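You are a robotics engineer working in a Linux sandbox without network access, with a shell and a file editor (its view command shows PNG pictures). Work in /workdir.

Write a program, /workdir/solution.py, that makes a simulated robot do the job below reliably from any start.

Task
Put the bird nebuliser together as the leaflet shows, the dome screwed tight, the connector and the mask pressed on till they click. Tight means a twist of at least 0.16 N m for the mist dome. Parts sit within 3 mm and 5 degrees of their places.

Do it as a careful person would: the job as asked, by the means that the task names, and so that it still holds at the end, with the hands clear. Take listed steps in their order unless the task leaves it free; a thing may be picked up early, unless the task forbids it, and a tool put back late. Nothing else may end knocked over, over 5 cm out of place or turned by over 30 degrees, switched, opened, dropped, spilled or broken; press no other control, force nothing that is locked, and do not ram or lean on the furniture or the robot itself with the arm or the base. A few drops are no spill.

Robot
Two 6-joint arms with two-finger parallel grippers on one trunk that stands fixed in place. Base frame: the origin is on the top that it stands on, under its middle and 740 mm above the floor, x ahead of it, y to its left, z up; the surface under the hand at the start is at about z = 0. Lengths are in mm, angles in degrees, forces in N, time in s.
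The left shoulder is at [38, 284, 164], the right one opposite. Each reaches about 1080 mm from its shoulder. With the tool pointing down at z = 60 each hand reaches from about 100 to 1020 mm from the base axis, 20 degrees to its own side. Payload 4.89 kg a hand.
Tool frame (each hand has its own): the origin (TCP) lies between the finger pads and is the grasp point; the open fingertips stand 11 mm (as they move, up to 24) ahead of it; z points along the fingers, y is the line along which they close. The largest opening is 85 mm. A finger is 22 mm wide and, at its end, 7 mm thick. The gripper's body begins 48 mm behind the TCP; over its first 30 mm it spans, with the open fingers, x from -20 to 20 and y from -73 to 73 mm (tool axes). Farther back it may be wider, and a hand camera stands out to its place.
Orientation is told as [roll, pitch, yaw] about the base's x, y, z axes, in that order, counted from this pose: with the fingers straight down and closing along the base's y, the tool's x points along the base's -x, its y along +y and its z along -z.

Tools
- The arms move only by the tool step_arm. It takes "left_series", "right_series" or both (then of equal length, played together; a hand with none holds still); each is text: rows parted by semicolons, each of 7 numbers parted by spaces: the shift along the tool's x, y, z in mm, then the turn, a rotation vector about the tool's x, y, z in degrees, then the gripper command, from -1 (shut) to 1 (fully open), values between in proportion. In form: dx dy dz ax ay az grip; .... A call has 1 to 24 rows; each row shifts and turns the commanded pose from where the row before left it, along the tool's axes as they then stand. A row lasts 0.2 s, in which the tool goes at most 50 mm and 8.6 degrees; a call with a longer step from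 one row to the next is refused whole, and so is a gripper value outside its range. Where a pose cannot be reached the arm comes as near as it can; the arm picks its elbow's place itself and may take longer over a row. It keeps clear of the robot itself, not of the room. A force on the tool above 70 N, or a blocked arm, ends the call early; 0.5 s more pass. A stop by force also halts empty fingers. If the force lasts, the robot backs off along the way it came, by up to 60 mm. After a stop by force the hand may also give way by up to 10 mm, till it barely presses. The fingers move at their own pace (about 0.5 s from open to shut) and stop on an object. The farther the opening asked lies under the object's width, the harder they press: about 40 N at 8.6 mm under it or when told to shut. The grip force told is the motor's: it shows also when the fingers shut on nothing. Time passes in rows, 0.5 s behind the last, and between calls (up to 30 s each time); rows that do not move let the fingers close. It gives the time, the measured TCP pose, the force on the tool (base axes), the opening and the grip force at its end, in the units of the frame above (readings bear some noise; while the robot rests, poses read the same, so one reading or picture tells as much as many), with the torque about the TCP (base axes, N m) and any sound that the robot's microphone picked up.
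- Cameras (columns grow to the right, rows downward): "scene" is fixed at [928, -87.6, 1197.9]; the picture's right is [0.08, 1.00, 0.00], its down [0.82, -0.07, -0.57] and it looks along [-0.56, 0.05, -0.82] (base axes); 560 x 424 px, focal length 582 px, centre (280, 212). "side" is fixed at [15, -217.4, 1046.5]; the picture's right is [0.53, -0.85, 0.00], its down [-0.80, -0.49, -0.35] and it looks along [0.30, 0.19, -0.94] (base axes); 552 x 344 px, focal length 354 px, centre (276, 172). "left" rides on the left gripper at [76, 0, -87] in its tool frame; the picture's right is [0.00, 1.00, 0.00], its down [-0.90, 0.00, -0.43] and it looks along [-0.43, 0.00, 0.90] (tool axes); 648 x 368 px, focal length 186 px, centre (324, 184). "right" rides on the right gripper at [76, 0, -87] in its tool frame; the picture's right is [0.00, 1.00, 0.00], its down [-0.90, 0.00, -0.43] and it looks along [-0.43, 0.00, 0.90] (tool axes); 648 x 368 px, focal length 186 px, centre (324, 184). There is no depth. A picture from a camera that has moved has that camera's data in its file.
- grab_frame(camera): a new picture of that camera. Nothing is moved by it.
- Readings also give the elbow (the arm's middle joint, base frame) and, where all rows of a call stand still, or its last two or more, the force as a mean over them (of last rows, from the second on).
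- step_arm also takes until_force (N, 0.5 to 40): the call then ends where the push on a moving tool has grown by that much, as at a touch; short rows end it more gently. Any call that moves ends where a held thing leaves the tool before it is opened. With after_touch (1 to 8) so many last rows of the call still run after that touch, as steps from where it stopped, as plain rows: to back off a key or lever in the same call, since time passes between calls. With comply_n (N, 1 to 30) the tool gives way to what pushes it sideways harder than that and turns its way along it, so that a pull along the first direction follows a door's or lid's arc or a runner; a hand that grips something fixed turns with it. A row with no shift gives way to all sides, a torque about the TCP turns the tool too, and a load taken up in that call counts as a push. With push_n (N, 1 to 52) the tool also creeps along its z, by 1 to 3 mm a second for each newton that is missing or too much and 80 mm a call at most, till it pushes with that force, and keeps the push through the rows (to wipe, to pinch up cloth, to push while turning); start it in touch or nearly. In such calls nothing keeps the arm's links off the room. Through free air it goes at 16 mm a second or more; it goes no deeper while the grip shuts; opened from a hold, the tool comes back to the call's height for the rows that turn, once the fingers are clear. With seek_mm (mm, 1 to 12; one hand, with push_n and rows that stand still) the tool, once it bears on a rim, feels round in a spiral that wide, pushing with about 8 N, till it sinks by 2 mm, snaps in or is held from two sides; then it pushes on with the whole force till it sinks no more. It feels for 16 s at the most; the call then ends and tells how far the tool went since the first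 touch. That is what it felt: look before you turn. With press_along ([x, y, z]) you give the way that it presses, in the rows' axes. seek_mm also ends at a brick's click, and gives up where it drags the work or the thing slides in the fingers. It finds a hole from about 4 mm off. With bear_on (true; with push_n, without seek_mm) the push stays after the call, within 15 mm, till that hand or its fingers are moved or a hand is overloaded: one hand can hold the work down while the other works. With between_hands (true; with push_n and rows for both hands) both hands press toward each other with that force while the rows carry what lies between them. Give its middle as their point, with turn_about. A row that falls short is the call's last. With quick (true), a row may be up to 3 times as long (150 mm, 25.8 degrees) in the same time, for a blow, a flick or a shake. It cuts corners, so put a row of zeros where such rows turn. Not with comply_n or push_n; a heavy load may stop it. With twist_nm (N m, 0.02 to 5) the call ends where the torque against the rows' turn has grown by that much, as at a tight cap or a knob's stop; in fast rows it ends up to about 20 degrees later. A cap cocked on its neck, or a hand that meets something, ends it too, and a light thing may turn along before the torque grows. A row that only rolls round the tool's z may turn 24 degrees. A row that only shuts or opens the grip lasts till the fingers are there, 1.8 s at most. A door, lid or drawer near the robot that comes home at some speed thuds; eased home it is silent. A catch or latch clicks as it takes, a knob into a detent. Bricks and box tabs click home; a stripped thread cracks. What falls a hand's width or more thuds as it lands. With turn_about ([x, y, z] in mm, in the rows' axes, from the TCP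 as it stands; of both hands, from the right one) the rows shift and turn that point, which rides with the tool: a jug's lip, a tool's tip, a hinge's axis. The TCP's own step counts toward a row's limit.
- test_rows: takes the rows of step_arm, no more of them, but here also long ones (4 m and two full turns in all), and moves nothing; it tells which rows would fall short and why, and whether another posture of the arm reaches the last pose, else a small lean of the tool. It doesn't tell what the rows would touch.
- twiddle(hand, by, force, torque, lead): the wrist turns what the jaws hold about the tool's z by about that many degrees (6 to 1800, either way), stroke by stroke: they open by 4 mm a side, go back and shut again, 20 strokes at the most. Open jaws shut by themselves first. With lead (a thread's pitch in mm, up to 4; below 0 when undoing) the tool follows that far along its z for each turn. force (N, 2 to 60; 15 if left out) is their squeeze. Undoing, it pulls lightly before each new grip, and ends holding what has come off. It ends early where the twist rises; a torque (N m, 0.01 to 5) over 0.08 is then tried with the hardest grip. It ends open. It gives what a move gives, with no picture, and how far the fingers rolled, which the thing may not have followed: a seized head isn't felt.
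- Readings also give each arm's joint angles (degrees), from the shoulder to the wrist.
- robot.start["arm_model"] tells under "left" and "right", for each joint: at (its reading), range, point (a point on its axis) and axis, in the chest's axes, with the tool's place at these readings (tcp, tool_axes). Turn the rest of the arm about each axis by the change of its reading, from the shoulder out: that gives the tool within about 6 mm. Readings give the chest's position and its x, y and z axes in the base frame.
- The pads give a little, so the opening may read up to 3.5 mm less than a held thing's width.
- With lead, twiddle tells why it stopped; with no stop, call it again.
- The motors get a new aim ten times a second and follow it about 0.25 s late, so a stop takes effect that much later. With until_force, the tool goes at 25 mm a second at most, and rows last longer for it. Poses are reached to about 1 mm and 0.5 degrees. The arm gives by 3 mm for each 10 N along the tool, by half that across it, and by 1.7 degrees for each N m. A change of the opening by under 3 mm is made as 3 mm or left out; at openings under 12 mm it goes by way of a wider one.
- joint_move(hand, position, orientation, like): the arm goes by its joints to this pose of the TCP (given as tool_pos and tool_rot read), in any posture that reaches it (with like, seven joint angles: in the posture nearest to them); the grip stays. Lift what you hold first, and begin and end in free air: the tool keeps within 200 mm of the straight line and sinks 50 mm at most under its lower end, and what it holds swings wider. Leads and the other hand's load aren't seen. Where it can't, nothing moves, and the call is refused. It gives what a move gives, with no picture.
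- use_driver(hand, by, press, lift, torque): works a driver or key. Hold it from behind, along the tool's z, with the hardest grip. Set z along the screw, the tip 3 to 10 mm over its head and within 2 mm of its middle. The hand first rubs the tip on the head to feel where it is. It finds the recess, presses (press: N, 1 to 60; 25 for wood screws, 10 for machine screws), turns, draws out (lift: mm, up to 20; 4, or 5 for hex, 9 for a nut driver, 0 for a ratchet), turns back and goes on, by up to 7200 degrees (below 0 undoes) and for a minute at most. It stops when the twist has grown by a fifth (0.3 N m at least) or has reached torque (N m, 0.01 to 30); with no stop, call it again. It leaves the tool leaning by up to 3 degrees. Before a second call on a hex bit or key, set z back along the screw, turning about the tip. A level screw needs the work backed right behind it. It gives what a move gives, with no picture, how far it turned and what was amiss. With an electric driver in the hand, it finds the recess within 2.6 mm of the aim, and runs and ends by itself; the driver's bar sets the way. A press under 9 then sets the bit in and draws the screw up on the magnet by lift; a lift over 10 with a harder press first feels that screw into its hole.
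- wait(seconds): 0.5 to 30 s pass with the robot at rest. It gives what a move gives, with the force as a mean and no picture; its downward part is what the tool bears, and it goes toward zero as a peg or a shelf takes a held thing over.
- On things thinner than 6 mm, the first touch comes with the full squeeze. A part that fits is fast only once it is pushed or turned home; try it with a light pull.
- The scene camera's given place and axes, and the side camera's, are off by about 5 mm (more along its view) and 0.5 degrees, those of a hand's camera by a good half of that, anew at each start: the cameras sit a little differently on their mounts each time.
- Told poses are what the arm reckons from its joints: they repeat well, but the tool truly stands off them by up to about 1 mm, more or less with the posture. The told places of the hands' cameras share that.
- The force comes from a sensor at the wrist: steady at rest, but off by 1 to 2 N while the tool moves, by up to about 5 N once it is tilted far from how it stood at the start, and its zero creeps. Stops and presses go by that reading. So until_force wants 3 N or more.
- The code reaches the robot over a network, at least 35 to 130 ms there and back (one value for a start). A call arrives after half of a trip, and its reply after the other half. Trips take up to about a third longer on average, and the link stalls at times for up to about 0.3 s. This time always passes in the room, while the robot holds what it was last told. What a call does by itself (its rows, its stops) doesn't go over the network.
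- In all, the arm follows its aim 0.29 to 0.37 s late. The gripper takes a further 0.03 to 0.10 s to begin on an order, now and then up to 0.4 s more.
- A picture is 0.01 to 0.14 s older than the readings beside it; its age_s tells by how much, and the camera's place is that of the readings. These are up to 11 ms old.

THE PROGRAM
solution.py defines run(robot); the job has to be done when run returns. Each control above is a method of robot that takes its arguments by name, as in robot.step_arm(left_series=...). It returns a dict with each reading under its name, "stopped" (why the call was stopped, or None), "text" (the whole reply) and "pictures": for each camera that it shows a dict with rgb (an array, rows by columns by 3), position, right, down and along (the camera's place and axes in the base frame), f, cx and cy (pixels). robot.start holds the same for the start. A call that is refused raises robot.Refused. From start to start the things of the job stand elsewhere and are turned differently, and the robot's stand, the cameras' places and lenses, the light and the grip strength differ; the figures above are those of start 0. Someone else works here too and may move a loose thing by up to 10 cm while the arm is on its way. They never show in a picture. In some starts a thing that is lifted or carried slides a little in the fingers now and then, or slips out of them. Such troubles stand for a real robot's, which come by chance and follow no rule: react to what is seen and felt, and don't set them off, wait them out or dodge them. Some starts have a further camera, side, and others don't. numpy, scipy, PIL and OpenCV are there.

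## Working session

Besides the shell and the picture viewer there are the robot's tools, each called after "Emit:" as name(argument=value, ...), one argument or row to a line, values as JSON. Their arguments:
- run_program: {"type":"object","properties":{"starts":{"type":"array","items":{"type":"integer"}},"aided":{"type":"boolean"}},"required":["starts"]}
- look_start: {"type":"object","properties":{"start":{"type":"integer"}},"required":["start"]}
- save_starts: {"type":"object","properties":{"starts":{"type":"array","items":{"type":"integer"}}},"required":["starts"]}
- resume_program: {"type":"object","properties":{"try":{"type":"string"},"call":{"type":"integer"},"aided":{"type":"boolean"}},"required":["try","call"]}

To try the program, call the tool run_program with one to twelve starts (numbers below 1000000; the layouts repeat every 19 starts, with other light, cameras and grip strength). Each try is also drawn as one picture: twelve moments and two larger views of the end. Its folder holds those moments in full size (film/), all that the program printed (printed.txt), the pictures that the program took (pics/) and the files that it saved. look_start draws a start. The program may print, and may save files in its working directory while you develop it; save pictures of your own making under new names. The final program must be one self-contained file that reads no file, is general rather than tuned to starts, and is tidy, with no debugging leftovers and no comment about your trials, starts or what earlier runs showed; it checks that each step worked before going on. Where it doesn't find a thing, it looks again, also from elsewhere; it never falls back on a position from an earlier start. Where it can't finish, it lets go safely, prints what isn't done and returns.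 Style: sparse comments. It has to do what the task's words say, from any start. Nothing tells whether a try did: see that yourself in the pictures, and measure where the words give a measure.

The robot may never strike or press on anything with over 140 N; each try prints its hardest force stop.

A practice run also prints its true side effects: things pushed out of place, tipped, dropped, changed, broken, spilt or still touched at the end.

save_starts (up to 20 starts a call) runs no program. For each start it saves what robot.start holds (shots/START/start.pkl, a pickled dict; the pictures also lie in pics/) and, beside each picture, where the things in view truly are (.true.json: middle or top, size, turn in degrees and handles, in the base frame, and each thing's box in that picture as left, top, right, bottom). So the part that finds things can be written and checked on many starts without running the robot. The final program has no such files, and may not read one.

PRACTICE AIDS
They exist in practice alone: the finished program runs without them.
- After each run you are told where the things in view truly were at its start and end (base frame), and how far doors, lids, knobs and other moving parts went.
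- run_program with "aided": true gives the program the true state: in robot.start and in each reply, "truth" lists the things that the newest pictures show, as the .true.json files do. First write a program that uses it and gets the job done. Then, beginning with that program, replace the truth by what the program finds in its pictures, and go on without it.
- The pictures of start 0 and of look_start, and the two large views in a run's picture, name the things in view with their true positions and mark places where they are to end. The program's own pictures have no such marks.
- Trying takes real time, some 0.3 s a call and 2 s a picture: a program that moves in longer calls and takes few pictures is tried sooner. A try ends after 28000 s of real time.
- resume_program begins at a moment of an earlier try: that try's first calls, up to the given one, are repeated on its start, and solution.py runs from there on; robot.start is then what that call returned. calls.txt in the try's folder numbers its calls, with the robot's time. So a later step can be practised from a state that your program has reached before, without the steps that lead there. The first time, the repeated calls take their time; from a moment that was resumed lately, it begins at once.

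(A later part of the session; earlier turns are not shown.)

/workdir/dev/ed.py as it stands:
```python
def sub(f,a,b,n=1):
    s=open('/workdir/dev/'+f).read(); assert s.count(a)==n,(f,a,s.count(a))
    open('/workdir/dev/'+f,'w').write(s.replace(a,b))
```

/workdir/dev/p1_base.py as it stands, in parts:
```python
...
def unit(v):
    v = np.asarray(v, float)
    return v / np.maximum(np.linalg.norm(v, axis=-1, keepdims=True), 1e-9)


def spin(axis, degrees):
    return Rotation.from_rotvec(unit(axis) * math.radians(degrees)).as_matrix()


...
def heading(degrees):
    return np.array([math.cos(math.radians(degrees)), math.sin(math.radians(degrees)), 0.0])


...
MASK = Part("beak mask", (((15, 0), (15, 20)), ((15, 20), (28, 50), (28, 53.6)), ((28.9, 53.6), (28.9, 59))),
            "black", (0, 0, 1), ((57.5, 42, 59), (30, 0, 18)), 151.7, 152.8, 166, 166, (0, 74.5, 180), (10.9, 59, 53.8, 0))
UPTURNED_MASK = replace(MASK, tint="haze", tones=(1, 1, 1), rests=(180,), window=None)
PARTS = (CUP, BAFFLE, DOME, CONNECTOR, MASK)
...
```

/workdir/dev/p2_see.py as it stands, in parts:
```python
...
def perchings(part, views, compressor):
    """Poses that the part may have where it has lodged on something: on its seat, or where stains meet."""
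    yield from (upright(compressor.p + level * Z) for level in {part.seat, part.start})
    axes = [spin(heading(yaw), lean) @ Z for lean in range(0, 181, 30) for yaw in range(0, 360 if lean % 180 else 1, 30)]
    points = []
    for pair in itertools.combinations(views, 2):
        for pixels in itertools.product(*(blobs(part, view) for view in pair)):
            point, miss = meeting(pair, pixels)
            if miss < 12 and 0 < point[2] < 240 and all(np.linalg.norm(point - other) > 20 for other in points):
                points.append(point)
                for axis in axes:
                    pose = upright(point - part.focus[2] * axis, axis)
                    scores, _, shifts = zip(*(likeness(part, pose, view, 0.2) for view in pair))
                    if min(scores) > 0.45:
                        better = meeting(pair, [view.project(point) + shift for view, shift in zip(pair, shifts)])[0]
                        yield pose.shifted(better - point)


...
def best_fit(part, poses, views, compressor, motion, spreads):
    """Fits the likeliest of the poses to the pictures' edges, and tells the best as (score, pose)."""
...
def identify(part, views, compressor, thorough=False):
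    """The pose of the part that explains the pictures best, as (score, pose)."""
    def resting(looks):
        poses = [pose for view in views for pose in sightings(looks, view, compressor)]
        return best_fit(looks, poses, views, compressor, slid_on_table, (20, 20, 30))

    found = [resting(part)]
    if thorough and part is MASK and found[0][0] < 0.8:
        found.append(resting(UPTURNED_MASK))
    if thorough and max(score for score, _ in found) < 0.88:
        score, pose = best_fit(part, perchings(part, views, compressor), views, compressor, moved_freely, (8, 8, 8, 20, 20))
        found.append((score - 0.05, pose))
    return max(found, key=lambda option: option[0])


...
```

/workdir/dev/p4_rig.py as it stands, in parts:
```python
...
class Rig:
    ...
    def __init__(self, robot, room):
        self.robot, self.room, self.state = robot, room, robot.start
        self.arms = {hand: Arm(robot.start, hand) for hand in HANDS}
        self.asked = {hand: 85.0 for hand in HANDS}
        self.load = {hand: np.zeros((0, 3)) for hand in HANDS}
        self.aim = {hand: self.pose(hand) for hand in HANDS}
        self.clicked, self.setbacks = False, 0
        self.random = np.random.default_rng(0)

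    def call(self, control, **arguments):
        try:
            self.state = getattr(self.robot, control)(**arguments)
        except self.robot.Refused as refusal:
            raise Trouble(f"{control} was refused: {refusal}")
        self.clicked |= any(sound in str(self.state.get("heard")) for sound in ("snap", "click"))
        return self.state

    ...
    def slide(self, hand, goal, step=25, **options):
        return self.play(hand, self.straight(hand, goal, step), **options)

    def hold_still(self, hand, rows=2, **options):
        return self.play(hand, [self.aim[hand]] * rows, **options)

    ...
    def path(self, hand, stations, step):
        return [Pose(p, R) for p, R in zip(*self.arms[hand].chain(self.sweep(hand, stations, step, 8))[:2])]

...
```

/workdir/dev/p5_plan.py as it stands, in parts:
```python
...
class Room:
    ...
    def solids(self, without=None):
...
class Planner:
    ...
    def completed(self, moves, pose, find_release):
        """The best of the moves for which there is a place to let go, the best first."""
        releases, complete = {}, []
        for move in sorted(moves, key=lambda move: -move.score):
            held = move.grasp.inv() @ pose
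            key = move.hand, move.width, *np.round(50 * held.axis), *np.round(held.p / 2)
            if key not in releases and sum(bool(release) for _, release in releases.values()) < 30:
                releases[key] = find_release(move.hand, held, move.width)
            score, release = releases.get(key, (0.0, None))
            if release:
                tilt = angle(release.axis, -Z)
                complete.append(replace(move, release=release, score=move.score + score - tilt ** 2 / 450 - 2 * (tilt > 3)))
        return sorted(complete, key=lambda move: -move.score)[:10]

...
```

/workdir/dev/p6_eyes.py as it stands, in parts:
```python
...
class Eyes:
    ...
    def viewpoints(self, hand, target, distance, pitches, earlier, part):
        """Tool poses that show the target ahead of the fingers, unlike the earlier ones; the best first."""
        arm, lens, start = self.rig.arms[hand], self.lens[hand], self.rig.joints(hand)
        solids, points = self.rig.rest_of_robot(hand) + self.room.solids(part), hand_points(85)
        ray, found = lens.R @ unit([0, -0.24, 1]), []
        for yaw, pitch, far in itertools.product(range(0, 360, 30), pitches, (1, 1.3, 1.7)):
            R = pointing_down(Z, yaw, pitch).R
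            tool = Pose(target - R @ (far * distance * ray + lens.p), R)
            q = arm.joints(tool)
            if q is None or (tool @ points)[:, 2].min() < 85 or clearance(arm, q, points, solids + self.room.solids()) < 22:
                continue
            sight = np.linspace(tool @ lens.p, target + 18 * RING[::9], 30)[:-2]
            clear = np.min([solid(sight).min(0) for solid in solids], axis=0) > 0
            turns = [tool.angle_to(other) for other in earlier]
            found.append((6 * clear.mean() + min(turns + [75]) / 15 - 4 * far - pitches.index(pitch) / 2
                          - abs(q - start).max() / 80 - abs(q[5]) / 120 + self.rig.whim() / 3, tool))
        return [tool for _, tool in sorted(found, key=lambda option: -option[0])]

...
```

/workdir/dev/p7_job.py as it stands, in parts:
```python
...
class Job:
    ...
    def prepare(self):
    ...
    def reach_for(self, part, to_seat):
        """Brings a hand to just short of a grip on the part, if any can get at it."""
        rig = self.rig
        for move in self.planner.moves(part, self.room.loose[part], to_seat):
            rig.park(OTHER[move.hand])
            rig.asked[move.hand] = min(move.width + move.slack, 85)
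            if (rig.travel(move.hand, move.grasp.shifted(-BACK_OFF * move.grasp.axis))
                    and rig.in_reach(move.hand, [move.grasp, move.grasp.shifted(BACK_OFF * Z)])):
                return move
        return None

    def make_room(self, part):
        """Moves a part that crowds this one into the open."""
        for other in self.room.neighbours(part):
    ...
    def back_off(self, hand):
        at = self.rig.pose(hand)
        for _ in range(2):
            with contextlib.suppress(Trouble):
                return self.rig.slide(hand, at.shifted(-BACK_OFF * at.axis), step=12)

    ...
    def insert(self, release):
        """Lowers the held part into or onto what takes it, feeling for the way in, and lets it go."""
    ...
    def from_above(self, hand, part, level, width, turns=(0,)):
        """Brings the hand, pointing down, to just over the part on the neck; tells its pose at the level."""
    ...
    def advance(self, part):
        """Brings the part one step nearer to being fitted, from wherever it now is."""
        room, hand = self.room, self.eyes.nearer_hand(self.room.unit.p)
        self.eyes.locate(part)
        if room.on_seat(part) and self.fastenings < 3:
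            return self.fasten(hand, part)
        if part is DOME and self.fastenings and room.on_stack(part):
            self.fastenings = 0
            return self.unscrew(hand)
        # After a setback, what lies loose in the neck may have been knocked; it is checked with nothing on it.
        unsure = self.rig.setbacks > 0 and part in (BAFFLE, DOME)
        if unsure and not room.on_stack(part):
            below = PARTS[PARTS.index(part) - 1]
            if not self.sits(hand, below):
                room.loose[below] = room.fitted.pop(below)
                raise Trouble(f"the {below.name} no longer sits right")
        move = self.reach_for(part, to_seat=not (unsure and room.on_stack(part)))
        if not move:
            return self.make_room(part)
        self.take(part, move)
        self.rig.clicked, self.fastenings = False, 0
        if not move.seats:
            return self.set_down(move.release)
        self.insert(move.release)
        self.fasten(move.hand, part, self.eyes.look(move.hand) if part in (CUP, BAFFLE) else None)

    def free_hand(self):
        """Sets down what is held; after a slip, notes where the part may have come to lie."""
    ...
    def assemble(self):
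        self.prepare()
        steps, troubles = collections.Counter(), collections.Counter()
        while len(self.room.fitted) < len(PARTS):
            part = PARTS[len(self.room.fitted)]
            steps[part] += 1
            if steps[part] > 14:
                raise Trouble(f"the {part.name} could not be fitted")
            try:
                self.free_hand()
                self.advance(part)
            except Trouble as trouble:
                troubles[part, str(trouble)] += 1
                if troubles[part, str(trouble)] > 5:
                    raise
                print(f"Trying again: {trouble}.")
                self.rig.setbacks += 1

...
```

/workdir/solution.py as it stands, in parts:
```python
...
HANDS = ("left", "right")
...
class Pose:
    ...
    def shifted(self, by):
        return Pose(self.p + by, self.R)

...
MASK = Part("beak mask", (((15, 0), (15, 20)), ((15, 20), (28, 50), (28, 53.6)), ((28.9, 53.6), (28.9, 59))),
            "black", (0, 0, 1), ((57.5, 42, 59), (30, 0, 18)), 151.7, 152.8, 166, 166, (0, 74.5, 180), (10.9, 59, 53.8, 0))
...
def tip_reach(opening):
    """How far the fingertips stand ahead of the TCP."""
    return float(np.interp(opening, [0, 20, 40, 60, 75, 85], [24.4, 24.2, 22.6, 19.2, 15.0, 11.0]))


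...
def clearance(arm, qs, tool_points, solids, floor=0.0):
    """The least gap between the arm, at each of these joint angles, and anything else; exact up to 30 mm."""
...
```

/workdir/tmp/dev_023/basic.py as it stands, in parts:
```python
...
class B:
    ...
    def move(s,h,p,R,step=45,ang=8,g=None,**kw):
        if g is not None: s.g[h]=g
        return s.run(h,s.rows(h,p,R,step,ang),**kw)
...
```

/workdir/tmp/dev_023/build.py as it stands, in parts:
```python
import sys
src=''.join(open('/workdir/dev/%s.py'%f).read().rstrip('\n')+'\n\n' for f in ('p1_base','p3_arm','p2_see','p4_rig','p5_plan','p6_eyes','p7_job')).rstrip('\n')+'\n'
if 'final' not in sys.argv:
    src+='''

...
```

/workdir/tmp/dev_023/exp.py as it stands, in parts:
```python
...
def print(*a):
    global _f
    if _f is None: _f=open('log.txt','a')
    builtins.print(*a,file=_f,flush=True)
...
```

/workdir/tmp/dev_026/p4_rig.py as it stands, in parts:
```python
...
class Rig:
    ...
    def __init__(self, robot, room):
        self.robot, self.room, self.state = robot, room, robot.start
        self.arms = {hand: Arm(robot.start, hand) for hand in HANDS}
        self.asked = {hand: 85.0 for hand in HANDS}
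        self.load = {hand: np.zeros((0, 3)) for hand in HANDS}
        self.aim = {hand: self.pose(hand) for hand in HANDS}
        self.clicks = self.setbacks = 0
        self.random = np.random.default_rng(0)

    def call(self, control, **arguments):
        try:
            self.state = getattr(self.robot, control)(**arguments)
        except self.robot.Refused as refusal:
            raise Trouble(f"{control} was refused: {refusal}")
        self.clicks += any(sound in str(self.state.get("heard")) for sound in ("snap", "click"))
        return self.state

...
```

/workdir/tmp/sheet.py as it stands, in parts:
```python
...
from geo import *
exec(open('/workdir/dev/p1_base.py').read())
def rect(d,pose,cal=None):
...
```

```bash
cd /workdir && cp -r dev tmp/dev_031 && cat > tmp/t.py <<'E'
import sys; sys.path.insert(0,'/workdir/dev')
from ed import sub
sub('p7_job.py','''        rig = self.rig
        opening = rig.asked[hand] = 32 if part is MASK else 0
        tool = self.from_above(hand, part, part.seat + part.length + tip_reach(opening), opening)
        rig.slide(hand, tool.shifted(12 * Z))
        rig.slide(hand, tool.shifted(-3 * Z), step=2, until_force=6)
        for force in (14, 22, 30, 38, 45, 52, 52):
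            if not rig.clicked:
                rig.hold_still(hand, 3, push_n=force)
        self.back_off(hand)
        if not rig.clicked:
''','''        rig, clicks = self.rig, self.rig.clicks
        opening = rig.asked[hand] = 32 if part is MASK else 0
        tool = self.from_above(hand, part, part.seat + part.length + tip_reach(opening), opening)
        rig.slide(hand, tool.shifted(12 * Z))
        rig.slide(hand, tool.shifted(-3 * Z), step=2, until_force=6)
        for force in (14, 22, 30, 38, 45, 52, 52):
            if rig.clicks == clicks:
                rig.hold_still(hand, 3, push_n=force)
        self.back_off(hand)
        if not rig.clicks:
''')
sub('p7_job.py','self.rig.clicked, self.fastenings = False, 0','self.rig.clicks = self.fastenings = 0')
sub('p4_rig.py','''        self.clicked, self.setbacks = False, 0
''','''        self.clicks = self.setbacks = 0
''')
sub('p4_rig.py','self.clicked |= any(','self.clicks += any(')
sub('p7_job.py','''        self.prepare()
        steps,''','''        steps,''')
sub('p7_job.py','''            try:
                self.free_hand()
                self.advance(part)''','''            try:
                if len(self.neck) < len(HANDS):
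                    self.prepare()
                self.free_hand()
                self.advance(part)''')
E
python3 tmp/t.py; python3 dev/build.py final; awk 'length>120{print FILENAME": "FNR": "length}' solution.py; python3 -m pyflakes solution.py 2>&1 | head; python3 - <<'E'
import ast,re
s=open('/workdir/solution.py').read(); t=ast.parse(s)
names=[n.name for n in ast.walk(t) if isinstance(n,(ast.FunctionDef,ast.ClassDef))]+[x.id for n in t.body if isinstance(n,ast.Assign) for g in n.targets for x in ast.walk(g) if isinstance(x,ast.Name)]
print([n for n in names if len(re.findall(r'\b%s\b'%n,s))<2])
print('docstrings',s.count('"""')//2,'comments',len(re.findall(r'#',s)),'defs',s.count('def '))
E
grep -n "#" solution.py | cut -c1-150; grep -rhoE "'heard': [^}]*" runs/0[23]*/log.txt | cut -c1-70 | sed "s/, 'head.*//; s/, 'the .* tool went.*//; s/, 'stops.*//" | sort | uniq -c | sort -rn | head
```

```text
1686 lines
solution.py: 166: 123
solution.py: 690: 121
solution.py: 750: 124
solution.py: 1129: 124
solution.py: 1226: 124
python3.13: No module named pyflakes
['__matmul__']
docstrings 79 comments 30 defs 178
96:# ---------------------------------------------------------------- the kit, in mm
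104:    bands: tuple    # convex stretches from the bottom up, each as (radius, height) circles
105:    tint: str       # the colour that it is found by
106:    tones: tuple    # how strongly each band shows that colour
107:    grips: tuple    # width, lowest and highest level of stretches for the pads; the first one seats it
108:    seat: float     # level of its bottom when assembled,
109:    start: float    # when it is set in but not yet fastened,
110:    mouth: float    # and where it first meets what takes it
111:    veil: float     # level below which its outline is lost among the others' there
112:    rests: tuple    # leans of its axis in which it can lie still
113:    window: tuple = None    # an opening in one end: its radius, outer and inner level, and tone
177:# ---------------------------------------------------------------- arms and clearance
303:SHYNESS = (30, 24, 28, 0, 0)    # how far the robot keeps from its own first links
338:# ---------------------------------------------------------------- seeing
597:        # The last unknown is how much the blur eats into the outline.
603:        # Neighbouring points err alike, so a picture counts as some twenty measurements.
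779:    # A squat part's outline tells little about its lean.
785:# ---------------------------------------------------------------- moving
854:            # The arm follows its aim in steps of a millimetre, so the aim is reckoned, not read.
908:        # Clear legs branch out from both ends, up into the open, until two branches can be joined.
955:# ---------------------------------------------------------------- choosing grips
998:SLACK = 16      # how much wider than a part the fingers open
999:BITE = 11       # how far the fingertips reach past its axis
1022:    # The hand's camera should see the part from the side, to tell how it sits in the fingers.
1171:# ---------------------------------------------------------------- looking
1317:# ---------------------------------------------------------------- the job
1323:    pose: Pose      # of the part, in the tool's frame
1335:        self.fastenings = 0     # tries at fastening the part since it was set in
1409:        # The pads centre the part between them and square it up.
1621:        # After a setback, what lies loose in the neck may have been knocked; it is checked with nothing on it.
    106 'heard': 'snap'
      6 'heard': 'thud'
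      2 'heard': 'thud, thud'
      2 'heard': 'snap', 'hardest press of base, trunk or arm so far': '73 N',
```

```bash
cd /workdir && grep -l "hardest press" runs/0[23]*/log.txt; for f in $(grep -l "hardest press" runs/0[23]*/log.txt); do echo == $f; grep -m1 -B5 -A2 "hardest press" $f | cut -c1-330; done; grep -rhoE "'[a-z ,]+': " runs/0[23]*/log.txt | sort | uniq -c | sort -rn
```

```text
runs/023_start7/log.txt
== runs/023_start7/log.txt
#156 t194 step r  [270.3, -43.5, 148.5] [-0.1, -59.8, 25.2] F [-0.3, -0.7, -1.5] w 56.7 35.8  
#158 pic v033 right
    in_hand t dome moved [-0.39 -0.39 -0.95] turn 1.7 share 0.83 -> [278.2  -40.44 154.13] lean 1.8 dir 28 TRUE [278.0, -40.0, 154.0] tilt 2 yaw -158.0 z [116.0, 192.0] (0.1s)
#159 t196 step r  [270.4, -42.6, 138.6] [-0.1, -61.5, 25.2] F [0.1, -0.8, -1.4] w 56.7 35.7  
    level 107.2 (0.0s)
#160 t201 step r {'until_force': 5} [270.7, -44.4, 108.1] [0.0, -61.6, 25.2] F [-0.3, -0.5, -1.9] w 56.7 35.5 stopped in row 17 (right hand): the arm was blocked (forearm on something outside); the commanded pose is now the measured one {'the right forearm leant on something, up to 64 N': '', 'hardest press of base, trunk or arm
    level 76.8 (0.0s)
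#161 t204 step r {'until_force': 8} [270.4, -45.7, 107.9] [0.0, -61.6, 25.2] F [-0.1, -1.4, -2.4] w 56.7 35.5 stopped in row 7 (right hand): the arm was blocked (forearm on something outside); the commanded pose is now the measured one {'the right forearm leant on something, up to 74 N': '', 'hardest press of base, trunk or arm 
    666 'head pan, tilt': 
    248 'seconds': 
    224 'stops so far': 
    142 'torque': 
    142 'strokes': 
    142 'lead': 
    142 'force': 
    142 'fingers rolled': 
    142 'by': 
    126 'hardest press of base, trunk or arm so far': 
    116 'heard': 
     49 'the left tool went since the first touch': 
      9 'the right tool went since the first touch': 
      3 'right hand out of reach, approached as far as the arm can': 
      2 'left hand out of reach, approached as far as the arm can': 
```

```bash
cd /workdir && cat > tmp/t.py <<'E'
import sys; sys.path.insert(0,'/workdir/dev')
from ed import sub
sub('p1_base.py','''            "black", (0, 0, 1), ((57.5, 42, 59), (30, 0, 18)), 151.7, 152.8, 166, 166, (0, 74.5, 180), (10.9, 59, 53.8, 0))''','''            "black", (0, 0, 1), ((57.5, 42, 59), (30, 0, 18)), 151.7, 152.8, 166, 166, (0, 74.5, 180),
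            (10.9, 59, 53.8, 0))''')
sub('p2_see.py','''    axes = [spin(heading(yaw), lean) @ Z for lean in range(0, 181, 30) for yaw in range(0, 360 if lean % 180 else 1, 30)]''','''    axes = [spin(heading(yaw), lean) @ Z
            for lean in range(0, 181, 30) for yaw in range(0, 360 if lean % 180 else 1, 30)]''')
sub('p2_see.py','''        score, pose = best_fit(part, perchings(part, views, compressor), views, compressor, moved_freely, (8, 8, 8, 20, 20))''','''        poses = perchings(part, views, compressor)
        score, pose = best_fit(part, poses, views, compressor, moved_freely, (8, 8, 8, 20, 20))''')
sub('p5_plan.py','''                complete.append(replace(move, release=release, score=move.score + score - tilt ** 2 / 450 - 2 * (tilt > 3)))''','''                score += move.score - tilt ** 2 / 450 - 2 * (tilt > 3)
                complete.append(replace(move, release=release, score=score))''')
sub('p6_eyes.py','''            if q is None or (tool @ points)[:, 2].min() < 85 or clearance(arm, q, points, solids + self.room.solids()) < 22:
''','''            if q is None or (tool @ points)[:, 2].min() < 85 or clearance(arm, q, points, everything) < 22:
''')
sub('p6_eyes.py','''        ray, found = lens.R @ unit([0, -0.24, 1]), []
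''','''        everything, ray, found = solids + self.room.solids(), lens.R @ unit([0, -0.24, 1]), []
''')
sub('p7_job.py','''        # After a setback, what lies loose in the neck may have been knocked; it is checked with nothing on it.
''','''        # A setback may have knocked what lies loose in the neck.
''')
s=open('/workdir/dev/build.py').read().replace("+'\\n\\n' for f in","+'\\n\\n' for f in"); 
E
python3 tmp/t.py; for f in p3_arm; do head -c 80 dev/$f.py; done; python3 dev/build.py final; awk 'length>120{print FILENAME": "FNR": "length}' solution.py; sed -n 168,182p solution.py; grep -n "spy\|truth\|open(\|pickle" solution.py; cp solution.py tmp/final_032.py
```

```text
# ---------------------------------------------------------------- arms and cle1690 lines
UPTURNED_MASK = replace(MASK, tint="haze", tones=(1, 1, 1), rests=(180,), window=None)
PARTS = (CUP, BAFFLE, DOME, CONNECTOR, MASK)

DECK = 50.0
NECK_RADIUS = 25.0
CASE = ((-59, -53, 0), (59, 104, DECK))
SHEET_UP = np.array([0.5, 0.0, 0.866])
TABLE = ((-150, -620), (690, 620))


# ---------------------------------------------------------------- arms and clearance

class Arm:
    """Kinematics of one six-joint arm, elbow up; the left one mirrors the right."""
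    UPPER, FORE, OFFSET, WRIST, TOOL = 425.0, 392.0, 134.0, 100.0, 242.0
```

Emit:
run_program(
  starts=[100,101,102,103,104,105,106,107,108,109,110,111],
)

```text
start 100: the program ran to its end; ended at 445 s after 276 calls; force stops 0; side effects: none; picture: runs/032_start100/film.png
truly, at the start (base frame, mm): medicine cup middle [397.0, 253.0, 16.0], turned 137.0 degrees; mist baffle middle [250.0, -187.0, 13.0], turned 76.0 degrees; mist dome middle [426.0, -227.0, 29.0], turned -179.0 degrees; ribbed connector middle [298.0, 266.0, 15.0], turned -132.0 degrees; beak mask middle [300.0, -23.0, 30.0], turned 98.0 degrees; leaflet middle [610.0, 123.0, 133.0], turned -97.0 degrees
truly, at the end (base frame, mm): medicine cup middle [328.0, 60.0, 66.0], turned 106.0 degrees; mist baffle middle [328.0, 61.0, 88.0], turned 92.0 degrees; mist dome middle [328.0, 60.0, 91.0], turned -138.0 degrees; ribbed connector middle [328.0, 60.0, 140.0], turned 155.0 degrees; beak mask middle [329.0, 59.0, 182.0], turned -28.0 degrees
The medicine cup is in place.
The mist baffle is in place.
The mist dome is in place.
The ribbed connector is in place.
The beak mask is in place.

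start 101: the program ran to its end; ended at 465 s after 315 calls; force stops 0; side effects: none; picture: runs/032_start101/film.png
truly, at the start (base frame, mm): medicine cup middle [187.0, 284.0, 16.0], turned 142.0 degrees; mist baffle middle [340.0, -192.0, 13.0], turned -72.0 degrees; mist dome middle [337.0, -311.0, 29.0], turned 178.0 degrees; ribbed connector middle [114.0, 133.0, 15.0], turned -38.0 degrees; beak mask middle [175.0, -196.0, 30.0], turned 36.0 degrees; leaflet middle [520.0, 18.0, 133.0], turned -89.0 degrees; leaflet middle [848.0, 10.0, 133.0], turned 90.0 degrees
truly, at the end (base frame, mm): medicine cup middle [228.0, 10.0, 66.0], turned -37.0 degrees; mist baffle middle [229.0, 10.0, 88.0], turned -43.0 degrees; mist dome middle [228.0, 10.0, 91.0], turned -135.0 degrees; ribbed connector middle [228.0, 10.0, 140.0], turned 150.0 degrees; beak mask middle [228.0, 10.0, 181.0], turned 56.0 degrees
The medicine cup is in place.
The mist baffle is in place.
The mist dome is in place.
The ribbed connector is in place.
Trying again: stopped in row 1 (right hand): the held thing left the tool.
The beak mask is in place.

start 102: the program ran to its end; ended at 488 s after 315 calls; force stops 0; side effects: none; picture: runs/032_start102/film.png
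truly, at the start (base frame, mm): medicine cup middle [340.0, 220.0, 16.0], turned 156.0 degrees; mist baffle middle [286.0, 133.0, 13.0], turned -69.0 degrees; mist dome middle [380.0, -147.0, 29.0], turned -167.0 degrees; ribbed connector middle [219.0, 128.0, 15.0], turned 58.0 degrees; beak mask middle [165.0, -223.0, 30.0], turned 66.0 degrees; leaflet middle [545.0, -73.0, 133.0], turned -91.0 degrees
truly, at the end (base frame, mm): medicine cup middle [278.0, -40.0, 66.0], turned 154.0 degrees; mist baffle middle [278.0, -40.0, 88.0], turned -84.0 degrees; mist dome middle [278.0, -40.0, 91.0], turned 152.0 degrees; ribbed connector middle [278.0, -40.0, 140.0], turned 138.0 degrees; beak mask middle [278.0, -40.0, 181.0], turned 156.0 degrees
Trying again: stopped in row 3 (left hand): the held thing left the tool.
The medicine cup is in place.
The mist baffle is in place.
The mist dome is in place.
The ribbed connector is in place.
The beak mask is in place.

start 103: the program ran to its end; ended at 438 s after 275 calls; force stops 0; side effects: none; picture: runs/032_start103/film.png
truly, at the start (base frame, mm): medicine cup middle [432.0, 297.0, 16.0], turned 123.0 degrees; mist baffle middle [358.0, -86.0, 13.0], turned 86.0 degrees; mist dome middle [434.0, 14.0, 29.0], turned 70.0 degrees; ribbed connector middle [434.0, 174.0, 15.0], turned 173.0 degrees; beak mask middle [424.0, -291.0, 30.0], turned 71.0 degrees; leaflet middle [611.0, 40.0, 133.0], turned -91.0 degrees
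truly, at the end (base frame, mm): medicine cup middle [328.0, 59.0, 66.0], turned 89.0 degrees; mist baffle middle [328.0, 60.0, 88.0], turned 130.0 degrees; mist dome middle [328.0, 60.0, 91.0], turned 152.0 degrees; ribbed connector middle [328.0, 60.0, 140.0], turned -131.0 degrees; beak mask middle [328.0, 60.0, 181.0], turned 119.0 degrees
The medicine cup is in place.
The mist baffle is in place.
The mist dome is in place.
The ribbed connector is in place.
The beak mask is in place.

start 104: the program ran to its end; ended at 453 s after 304 calls; force stops 0; side effects: none; picture: runs/032_start104/film.png
truly, at the start (base frame, mm): medicine cup middle [290.0, 195.0, 16.0], turned -48.0 degrees; mist baffle middle [287.0, -237.0, 13.0], turned 120.0 degrees; mist dome middle [79.0, -130.0, 29.0], turned -123.0 degrees; ribbed connector middle [132.0, 218.0, 15.0], turned 5.0 degrees; beak mask middle [446.0, -315.0, 30.0], turned 164.0 degrees; leaflet middle [465.0, 141.0, 133.0], turned -94.0 degrees
truly, at the end (base frame, mm): medicine cup middle [278.0, 10.0, 66.0], turned -83.0 degrees; mist baffle middle [278.0, 10.0, 88.0], turned 150.0 degrees; mist dome middle [278.0, 10.0, 91.0], turned -122.0 degrees; ribbed connector middle [278.0, 10.0, 140.0], turned 130.0 degrees; beak mask middle [278.0, 10.0, 181.0], turned -156.0 degrees
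The medicine cup is in place.
The mist baffle is in place.
The mist dome is in place.
The ribbed connector is in place.
The beak mask is in place.

start 105: the program ran to its end; ended at 497 s after 317 calls; force stops 0; side effects: none; picture: runs/032_start105/film.png
truly, at the start (base frame, mm): medicine cup middle [425.0, 146.0, 16.0], turned -85.0 degrees; mist baffle middle [111.0, 1.0, 13.0], turned 52.0 degrees; mist dome middle [322.0, -186.0, 29.0], turned -163.0 degrees; ribbed connector middle [197.0, 105.0, 15.0], turned -50.0 degrees; beak mask middle [205.0, -312.0, 30.0], turned -58.0 degrees; leaflet middle [606.0, 119.0, 133.0], turned -98.0 degrees
truly, at the end (base frame, mm): medicine cup middle [328.0, 11.0, 66.0], turned -25.0 degrees; mist baffle middle [329.0, 11.0, 88.0], turned -174.0 degrees; mist dome middle [328.0, 10.0, 91.0], turned 0.0 degrees; ribbed connector middle [328.0, 10.0, 140.0], turned 145.0 degrees; beak mask middle [328.0, 10.0, 181.0], turned 135.0 degrees
Trying again: the medicine cup is not where it was.
The medicine cup is in place.
The mist baffle is in place.
The mist dome is in place.
The ribbed connector is in place.
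The beak mask is in place.

start 106: the program ran to its end; ended at 509 s after 328 calls; force stops 0; side effects: none; picture: runs/032_start106/film.png
truly, at the start (base frame, mm): medicine cup middle [340.0, 380.0, 16.0], turned -95.0 degrees; mist baffle middle [117.0, -130.0, 13.0], turned -126.0 degrees; mist dome middle [83.0, 96.0, 29.0], turned 111.0 degrees; ribbed connector middle [204.0, 298.0, 15.0], turned -179.0 degrees; beak mask middle [290.0, -22.0, 30.0], turned -20.0 degrees; leaflet middle [516.0, 42.0, 133.0], turned -81.0 degrees
truly, at the end (base frame, mm): medicine cup middle [228.0, 61.0, 66.0], turned -161.0 degrees; mist baffle middle [228.0, 60.0, 88.0], turned -109.0 degrees; mist dome middle [228.0, 60.0, 91.0], turned -58.0 degrees; ribbed connector middle [228.0, 60.0, 140.0], turned 157.0 degrees; beak mask middle [228.0, 60.0, 181.0], turned 18.0 degrees
The medicine cup is in place.
The mist baffle is in place.
The mist dome is in place.
The ribbed connector is in place.
The beak mask is in place.

start 107: the program ran to its end; ended at 800 s after 558 calls; force stops 0; side effects: none; picture: runs/032_start107/film.png
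truly, at the start (base frame, mm): medicine cup middle [435.0, 290.0, 16.0], turned -164.0 degrees; mist baffle middle [546.0, -81.0, 13.0], turned -3.0 degrees; mist dome middle [229.0, 9.0, 29.0], turned -27.0 degrees; ribbed connector middle [179.0, 357.0, 15.0], turned -164.0 degrees; beak mask middle [388.0, -47.0, 30.0], turned -88.0 degrees; leaflet middle [593.0, 219.0, 133.0], turned -91.0 degrees
truly, at the end (base frame, mm): medicine cup middle [328.0, 110.0, 66.0], turned 162.0 degrees; mist baffle middle [328.0, 109.0, 88.0], turned 133.0 degrees; mist dome middle [328.0, 110.0, 91.0], turned -123.0 degrees; ribbed connector middle [328.0, 110.0, 140.0], turned -149.0 degrees; beak mask middle [328.0, 110.0, 181.0], turned -72.0 degrees
The medicine cup is in place.
Trying again: stopped in row 10 (right hand): the held thing left the tool.
The mist baffle is in place.
Trying again: the mist dome has left its grip.
The mist dome is in place.
Trying again: the ribbed connector is not where it was.
Trying again: stopped in row 17 (left hand): the held thing left the tool.
The ribbed connector is in place.
The beak mask is in place.

start 108: the program ran to its end; ended at 462 s after 299 calls; force stops 0; side effects: none; picture: runs/032_start108/film.png
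truly, at the start (base frame, mm): medicine cup middle [309.0, -116.0, 16.0], turned 54.0 degrees; mist baffle middle [98.0, -278.0, 13.0], turned 102.0 degrees; mist dome middle [87.0, -150.0, 29.0], turned -99.0 degrees; ribbed connector middle [82.0, 101.0, 15.0], turned 0.0 degrees; beak mask middle [283.0, -246.0, 30.0], turned 147.0 degrees; leaflet middle [493.0, -148.0, 133.0], turned -92.0 degrees
truly, at the end (base frame, mm): medicine cup middle [228.0, -40.0, 66.0], turned 120.0 degrees; mist baffle middle [228.0, -40.0, 88.0], turned -108.0 degrees; mist dome middle [228.0, -40.0, 91.0], turned 137.0 degrees; ribbed connector middle [228.0, -40.0, 140.0], turned 130.0 degrees; beak mask middle [228.0, -40.0, 181.0], turned -180.0 degrees
The medicine cup is in place.
The mist baffle is in place.
The mist dome is in place.
The ribbed connector is in place.
The beak mask is in place.

start 109: the program ran to its end; ended at 491 s after 329 calls; force stops 0; side effects: none; picture: runs/032_start109/film.png
truly, at the start (base frame, mm): medicine cup middle [424.0, 174.0, 16.0], turned -148.0 degrees; mist baffle middle [206.0, 138.0, 13.0], turned -130.0 degrees; mist dome middle [419.0, -78.0, 29.0], turned 157.0 degrees; ribbed connector middle [151.0, 270.0, 15.0], turned 36.0 degrees; beak mask middle [305.0, -83.0, 30.0], turned 163.0 degrees; leaflet middle [612.0, 103.0, 133.0], turned -84.0 degrees
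truly, at the end (base frame, mm): medicine cup middle [329.0, 60.0, 66.0], turned 179.0 degrees; mist baffle middle [329.0, 60.0, 88.0], turned -127.0 degrees; mist dome middle [328.0, 60.0, 91.0], turned -133.0 degrees; ribbed connector middle [328.0, 60.0, 140.0], turned 131.0 degrees; beak mask middle [328.0, 60.0, 181.0], turned 176.0 degrees
The medicine cup is in place.
The mist baffle is in place.
The mist dome is in place.
The ribbed connector is in place.
The beak mask is in place.

start 110: the program ran to its end; ended at 471 s after 300 calls; force stops 0; side effects: none; picture: runs/032_start110/film.png
truly, at the start (base frame, mm): medicine cup middle [345.0, 277.0, 16.0], turned -101.0 degrees; mist baffle middle [216.0, -140.0, 13.0], turned -129.0 degrees; mist dome middle [415.0, -67.0, 29.0], turned -85.0 degrees; ribbed connector middle [261.0, 245.0, 15.0], turned 101.0 degrees; beak mask middle [433.0, 49.0, 30.0], turned -76.0 degrees; leaflet middle [619.0, 47.0, 133.0], turned -97.0 degrees
truly, at the end (base frame, mm): medicine cup middle [328.0, 60.0, 66.0], turned -143.0 degrees; mist baffle middle [328.0, 60.0, 88.0], turned -112.0 degrees; mist dome middle [328.0, 60.0, 91.0], turned -125.0 degrees; ribbed connector middle [328.0, 60.0, 140.0], turned 126.0 degrees; beak mask middle [328.0, 60.0, 181.0], turned 57.0 degrees
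The medicine cup is in place.
The mist baffle is in place.
The mist dome is in place.
The ribbed connector is in place.
The beak mask is in place.

start 111: the program ran to its end; ended at 557 s after 391 calls; force stops 1, the hardest at 70 N; side effects: none; picture: runs/032_start111/film.png
truly, at the start (base frame, mm): medicine cup middle [284.0, -96.0, 16.0], turned 90.0 degrees; mist baffle middle [109.0, -48.0, 13.0], turned -110.0 degrees; mist dome middle [264.0, -190.0, 29.0], turned 107.0 degrees; ribbed connector middle [253.0, 389.0, 15.0], turned 14.0 degrees; beak mask middle [317.0, -314.0, 30.0], turned 52.0 degrees; leaflet middle [470.0, 31.0, 133.0], turned -91.0 degrees
truly, at the end (base frame, mm): medicine cup middle [228.0, 10.0, 66.0], turned 68.0 degrees; mist baffle middle [229.0, 10.0, 88.0], turned -63.0 degrees; mist dome middle [228.0, 10.0, 91.0], turned -12.0 degrees; ribbed connector middle [228.0, 10.0, 140.0], turned 130.0 degrees; beak mask middle [228.0, 10.0, 181.0], turned 108.0 degrees
The medicine cup is in place.
Trying again: stopped in row 7 (right hand): the held thing left the tool.
The mist baffle is in place.
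Trying again: stopped in row 6 (right hand): the held thing left the tool.
The mist dome is in place.
Trying again: stopped in row 3 (left hand): the force on the tool passed its limit at 70 N (the readings are from after the stop).
The ribbed connector is in place.
The beak mask is in place.
```

```bash
cd /workdir; ls runs | tail -15; cat runs/032_start111/printed.txt; grep -n -i "stop" runs/032_start111/calls.txt | head -40; diff solution.py tmp/final_032.py && echo same
```

```text
031_start97
031_start98
031_start99
032_start100
032_start101
032_start102
032_start103
032_start104
032_start105
032_start106
032_start107
032_start108
032_start109
032_start110
032_start111
The medicine cup is in place.
Trying again: stopped in row 7 (right hand): the held thing left the tool.
The mist baffle is in place.
Trying again: stopped in row 6 (right hand): the held thing left the tool.
The mist dome is in place.
Trying again: stopped in row 3 (left hand): the force on the tool passed its limit at 70 N (the readings are from after the stop).
The ribbed connector is in place.
The beak mask is in place.
same
```

```bash
cd /workdir; ls runs/032_start111 runs/032_start111/pics | head -120; wc -l runs/032_start111/calls.txt
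```

```text
runs/032_start111:
calls.txt
film
film.png
pics
printed.txt
solution.py

runs/032_start111/pics:
000_left.json
000_left.png
000_right.json
000_right.png
000_scene.json
000_scene.png
000_side.json
000_side.png
006_left.json
006_left.png
011_right.json
011_right.png
015_left.json
015_left.png
020_right.json
020_right.png
027_left.json
027_left.png
032_left.json
032_left.png
036_left.json
036_left.png
041_left.json
041_left.png
049_right.json
049_right.png
054_right.json
054_right.png
058_right.json
058_right.png
063_right.json
063_right.png
068_right.json
068_right.png
072_left.json
072_left.png
077_right.json
077_right.png
081_left.json
081_left.png
089_right.json
089_right.png
094_right.json
094_right.png
099_right.json
099_right.png
104_right.json
104_right.png
113_right.json
113_right.png
121_right.json
121_right.png
127_right.json
127_right.png
131_right.json
131_right.png
137_right.json
137_right.png
142_right.json
142_right.png
155_right.json
155_right.png
159_left.json
159_left.png
163_left.json
163_left.png
168_right.json
168_right.png
174_left.json
174_left.png
179_left.json
179_left.png
187_right.json
187_right.png
192_right.json
192_right.png
196_right.json
196_right.png
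204_right.json
204_right.png
212_right.json
212_right.png
217_right.json
217_right.png
222_right.json
222_right.png
227_right.json
227_right.png
232_right.json
232_right.png
244_right.json
244_right.png
248_left.json
248_left.png
252_right.json
252_right.png
256_left.json
256_left.png
264_right.json
264_right.png
268_right.json
268_right.png
273_right.json
273_right.png
278_right.json
278_right.png
282_right.json
282_right.png
290_right.json
290_right.png
313_right.json
391 runs/032_start111/calls.txt
```

```bash
cd /workdir; sed -n 280,391p runs/032_start111/calls.txt | cut -c1-260
```

```text
280 419.4 s step_arm
281 420.5 s wait
282 420.5 s grab_frame
283 420.9 s test_rows
284 423.9 s step_arm
285 425.0 s wait
286 425.0 s grab_frame
287 426.9 s test_rows
288 429.8 s step_arm
289 429.8 s test_rows
290 430.9 s wait
291 430.9 s grab_frame
292 431.8 s step_arm
293 434.5 s step_arm
294 435.5 s wait
295 435.6 s grab_frame
296 437.3 s step_arm
297 439.0 s step_arm
298 440.2 s step_arm
299 440.3 s test_rows
300 445.8 s step_arm
301 447.4 s step_arm
302 448.5 s wait
303 448.5 s grab_frame
304 448.6 s test_rows
305 449.7 s step_arm
306 451.4 s step_arm
307 452.7 s step_arm
308 453.8 s step_arm
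309 455.4 s step_arm
310 455.5 s test_rows
311 458.2 s step_arm
312 459.0 s step_arm
313 460.4 s step_arm
314 461.6 s step_arm
315 462.9 s step_arm
316 464.1 s step_arm
317 465.2 s step_arm
318 466.5 s step_arm
319 466.9 s test_rows
320 468.1 s step_arm
321 469.2 s wait
322 469.2 s grab_frame
323 469.7 s test_rows
324 472.7 s step_arm
325 473.7 s wait
326 473.8 s grab_frame
327 475.4 s test_rows
328 478.7 s step_arm
329 479.5 s step_arm
330 481.8 s step_arm
331 483.0 s step_arm
332 484.3 s step_arm
333 485.5 s step_arm
334 486.8 s step_arm
335 488.0 s step_arm
336 489.3 s step_arm
337 490.6 s step_arm
338 492.2 s step_arm
339 493.3 s step_arm
340 494.7 s step_arm
341 495.1 s test_rows
342 496.6 s step_arm
343 497.6 s wait
344 497.7 s grab_frame
345 497.8 s test_rows
346 501.4 s step_arm
347 501.8 s test_rows
348 504.1 s step_arm
349 505.1 s wait
350 505.1 s grab_frame
351 505.6 s test_rows
352 508.6 s step_arm
353 509.6 s wait
354 509.7 s grab_frame
355 510.9 s test_rows
356 514.8 s step_arm
357 514.8 s test_rows
358 515.9 s wait
359 515.9 s grab_frame
360 516.9 s step_arm
361 519.5 s step_arm
362 520.6 s wait
363 520.6 s grab_frame
364 522.4 s step_arm
365 524.0 s step_arm
366 525.3 s step_arm
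367 525.3 s test_rows
368 530.2 s step_arm
369 531.2 s wait
370 531.3 s grab_frame
371 531.4 s test_rows
372 532.3 s step_arm
373 535.0 s step_arm
374 536.1 s step_arm
375 537.7 s step_arm
376 537.8 s test_rows
377 539.3 s step_arm
378 540.1 s step_arm
379 542.4 s step_arm
380 543.6 s step_arm
381 544.9 s step_arm
382 546.1 s step_arm
383 547.0 s step_arm
384 548.5 s step_arm
385 549.8 s step_arm
386 550.2 s test_rows
387 551.6 s step_arm
388 552.7 s wait
389 552.7 s grab_frame
390 552.9 s test_rows
391 556.7 s step_arm
```

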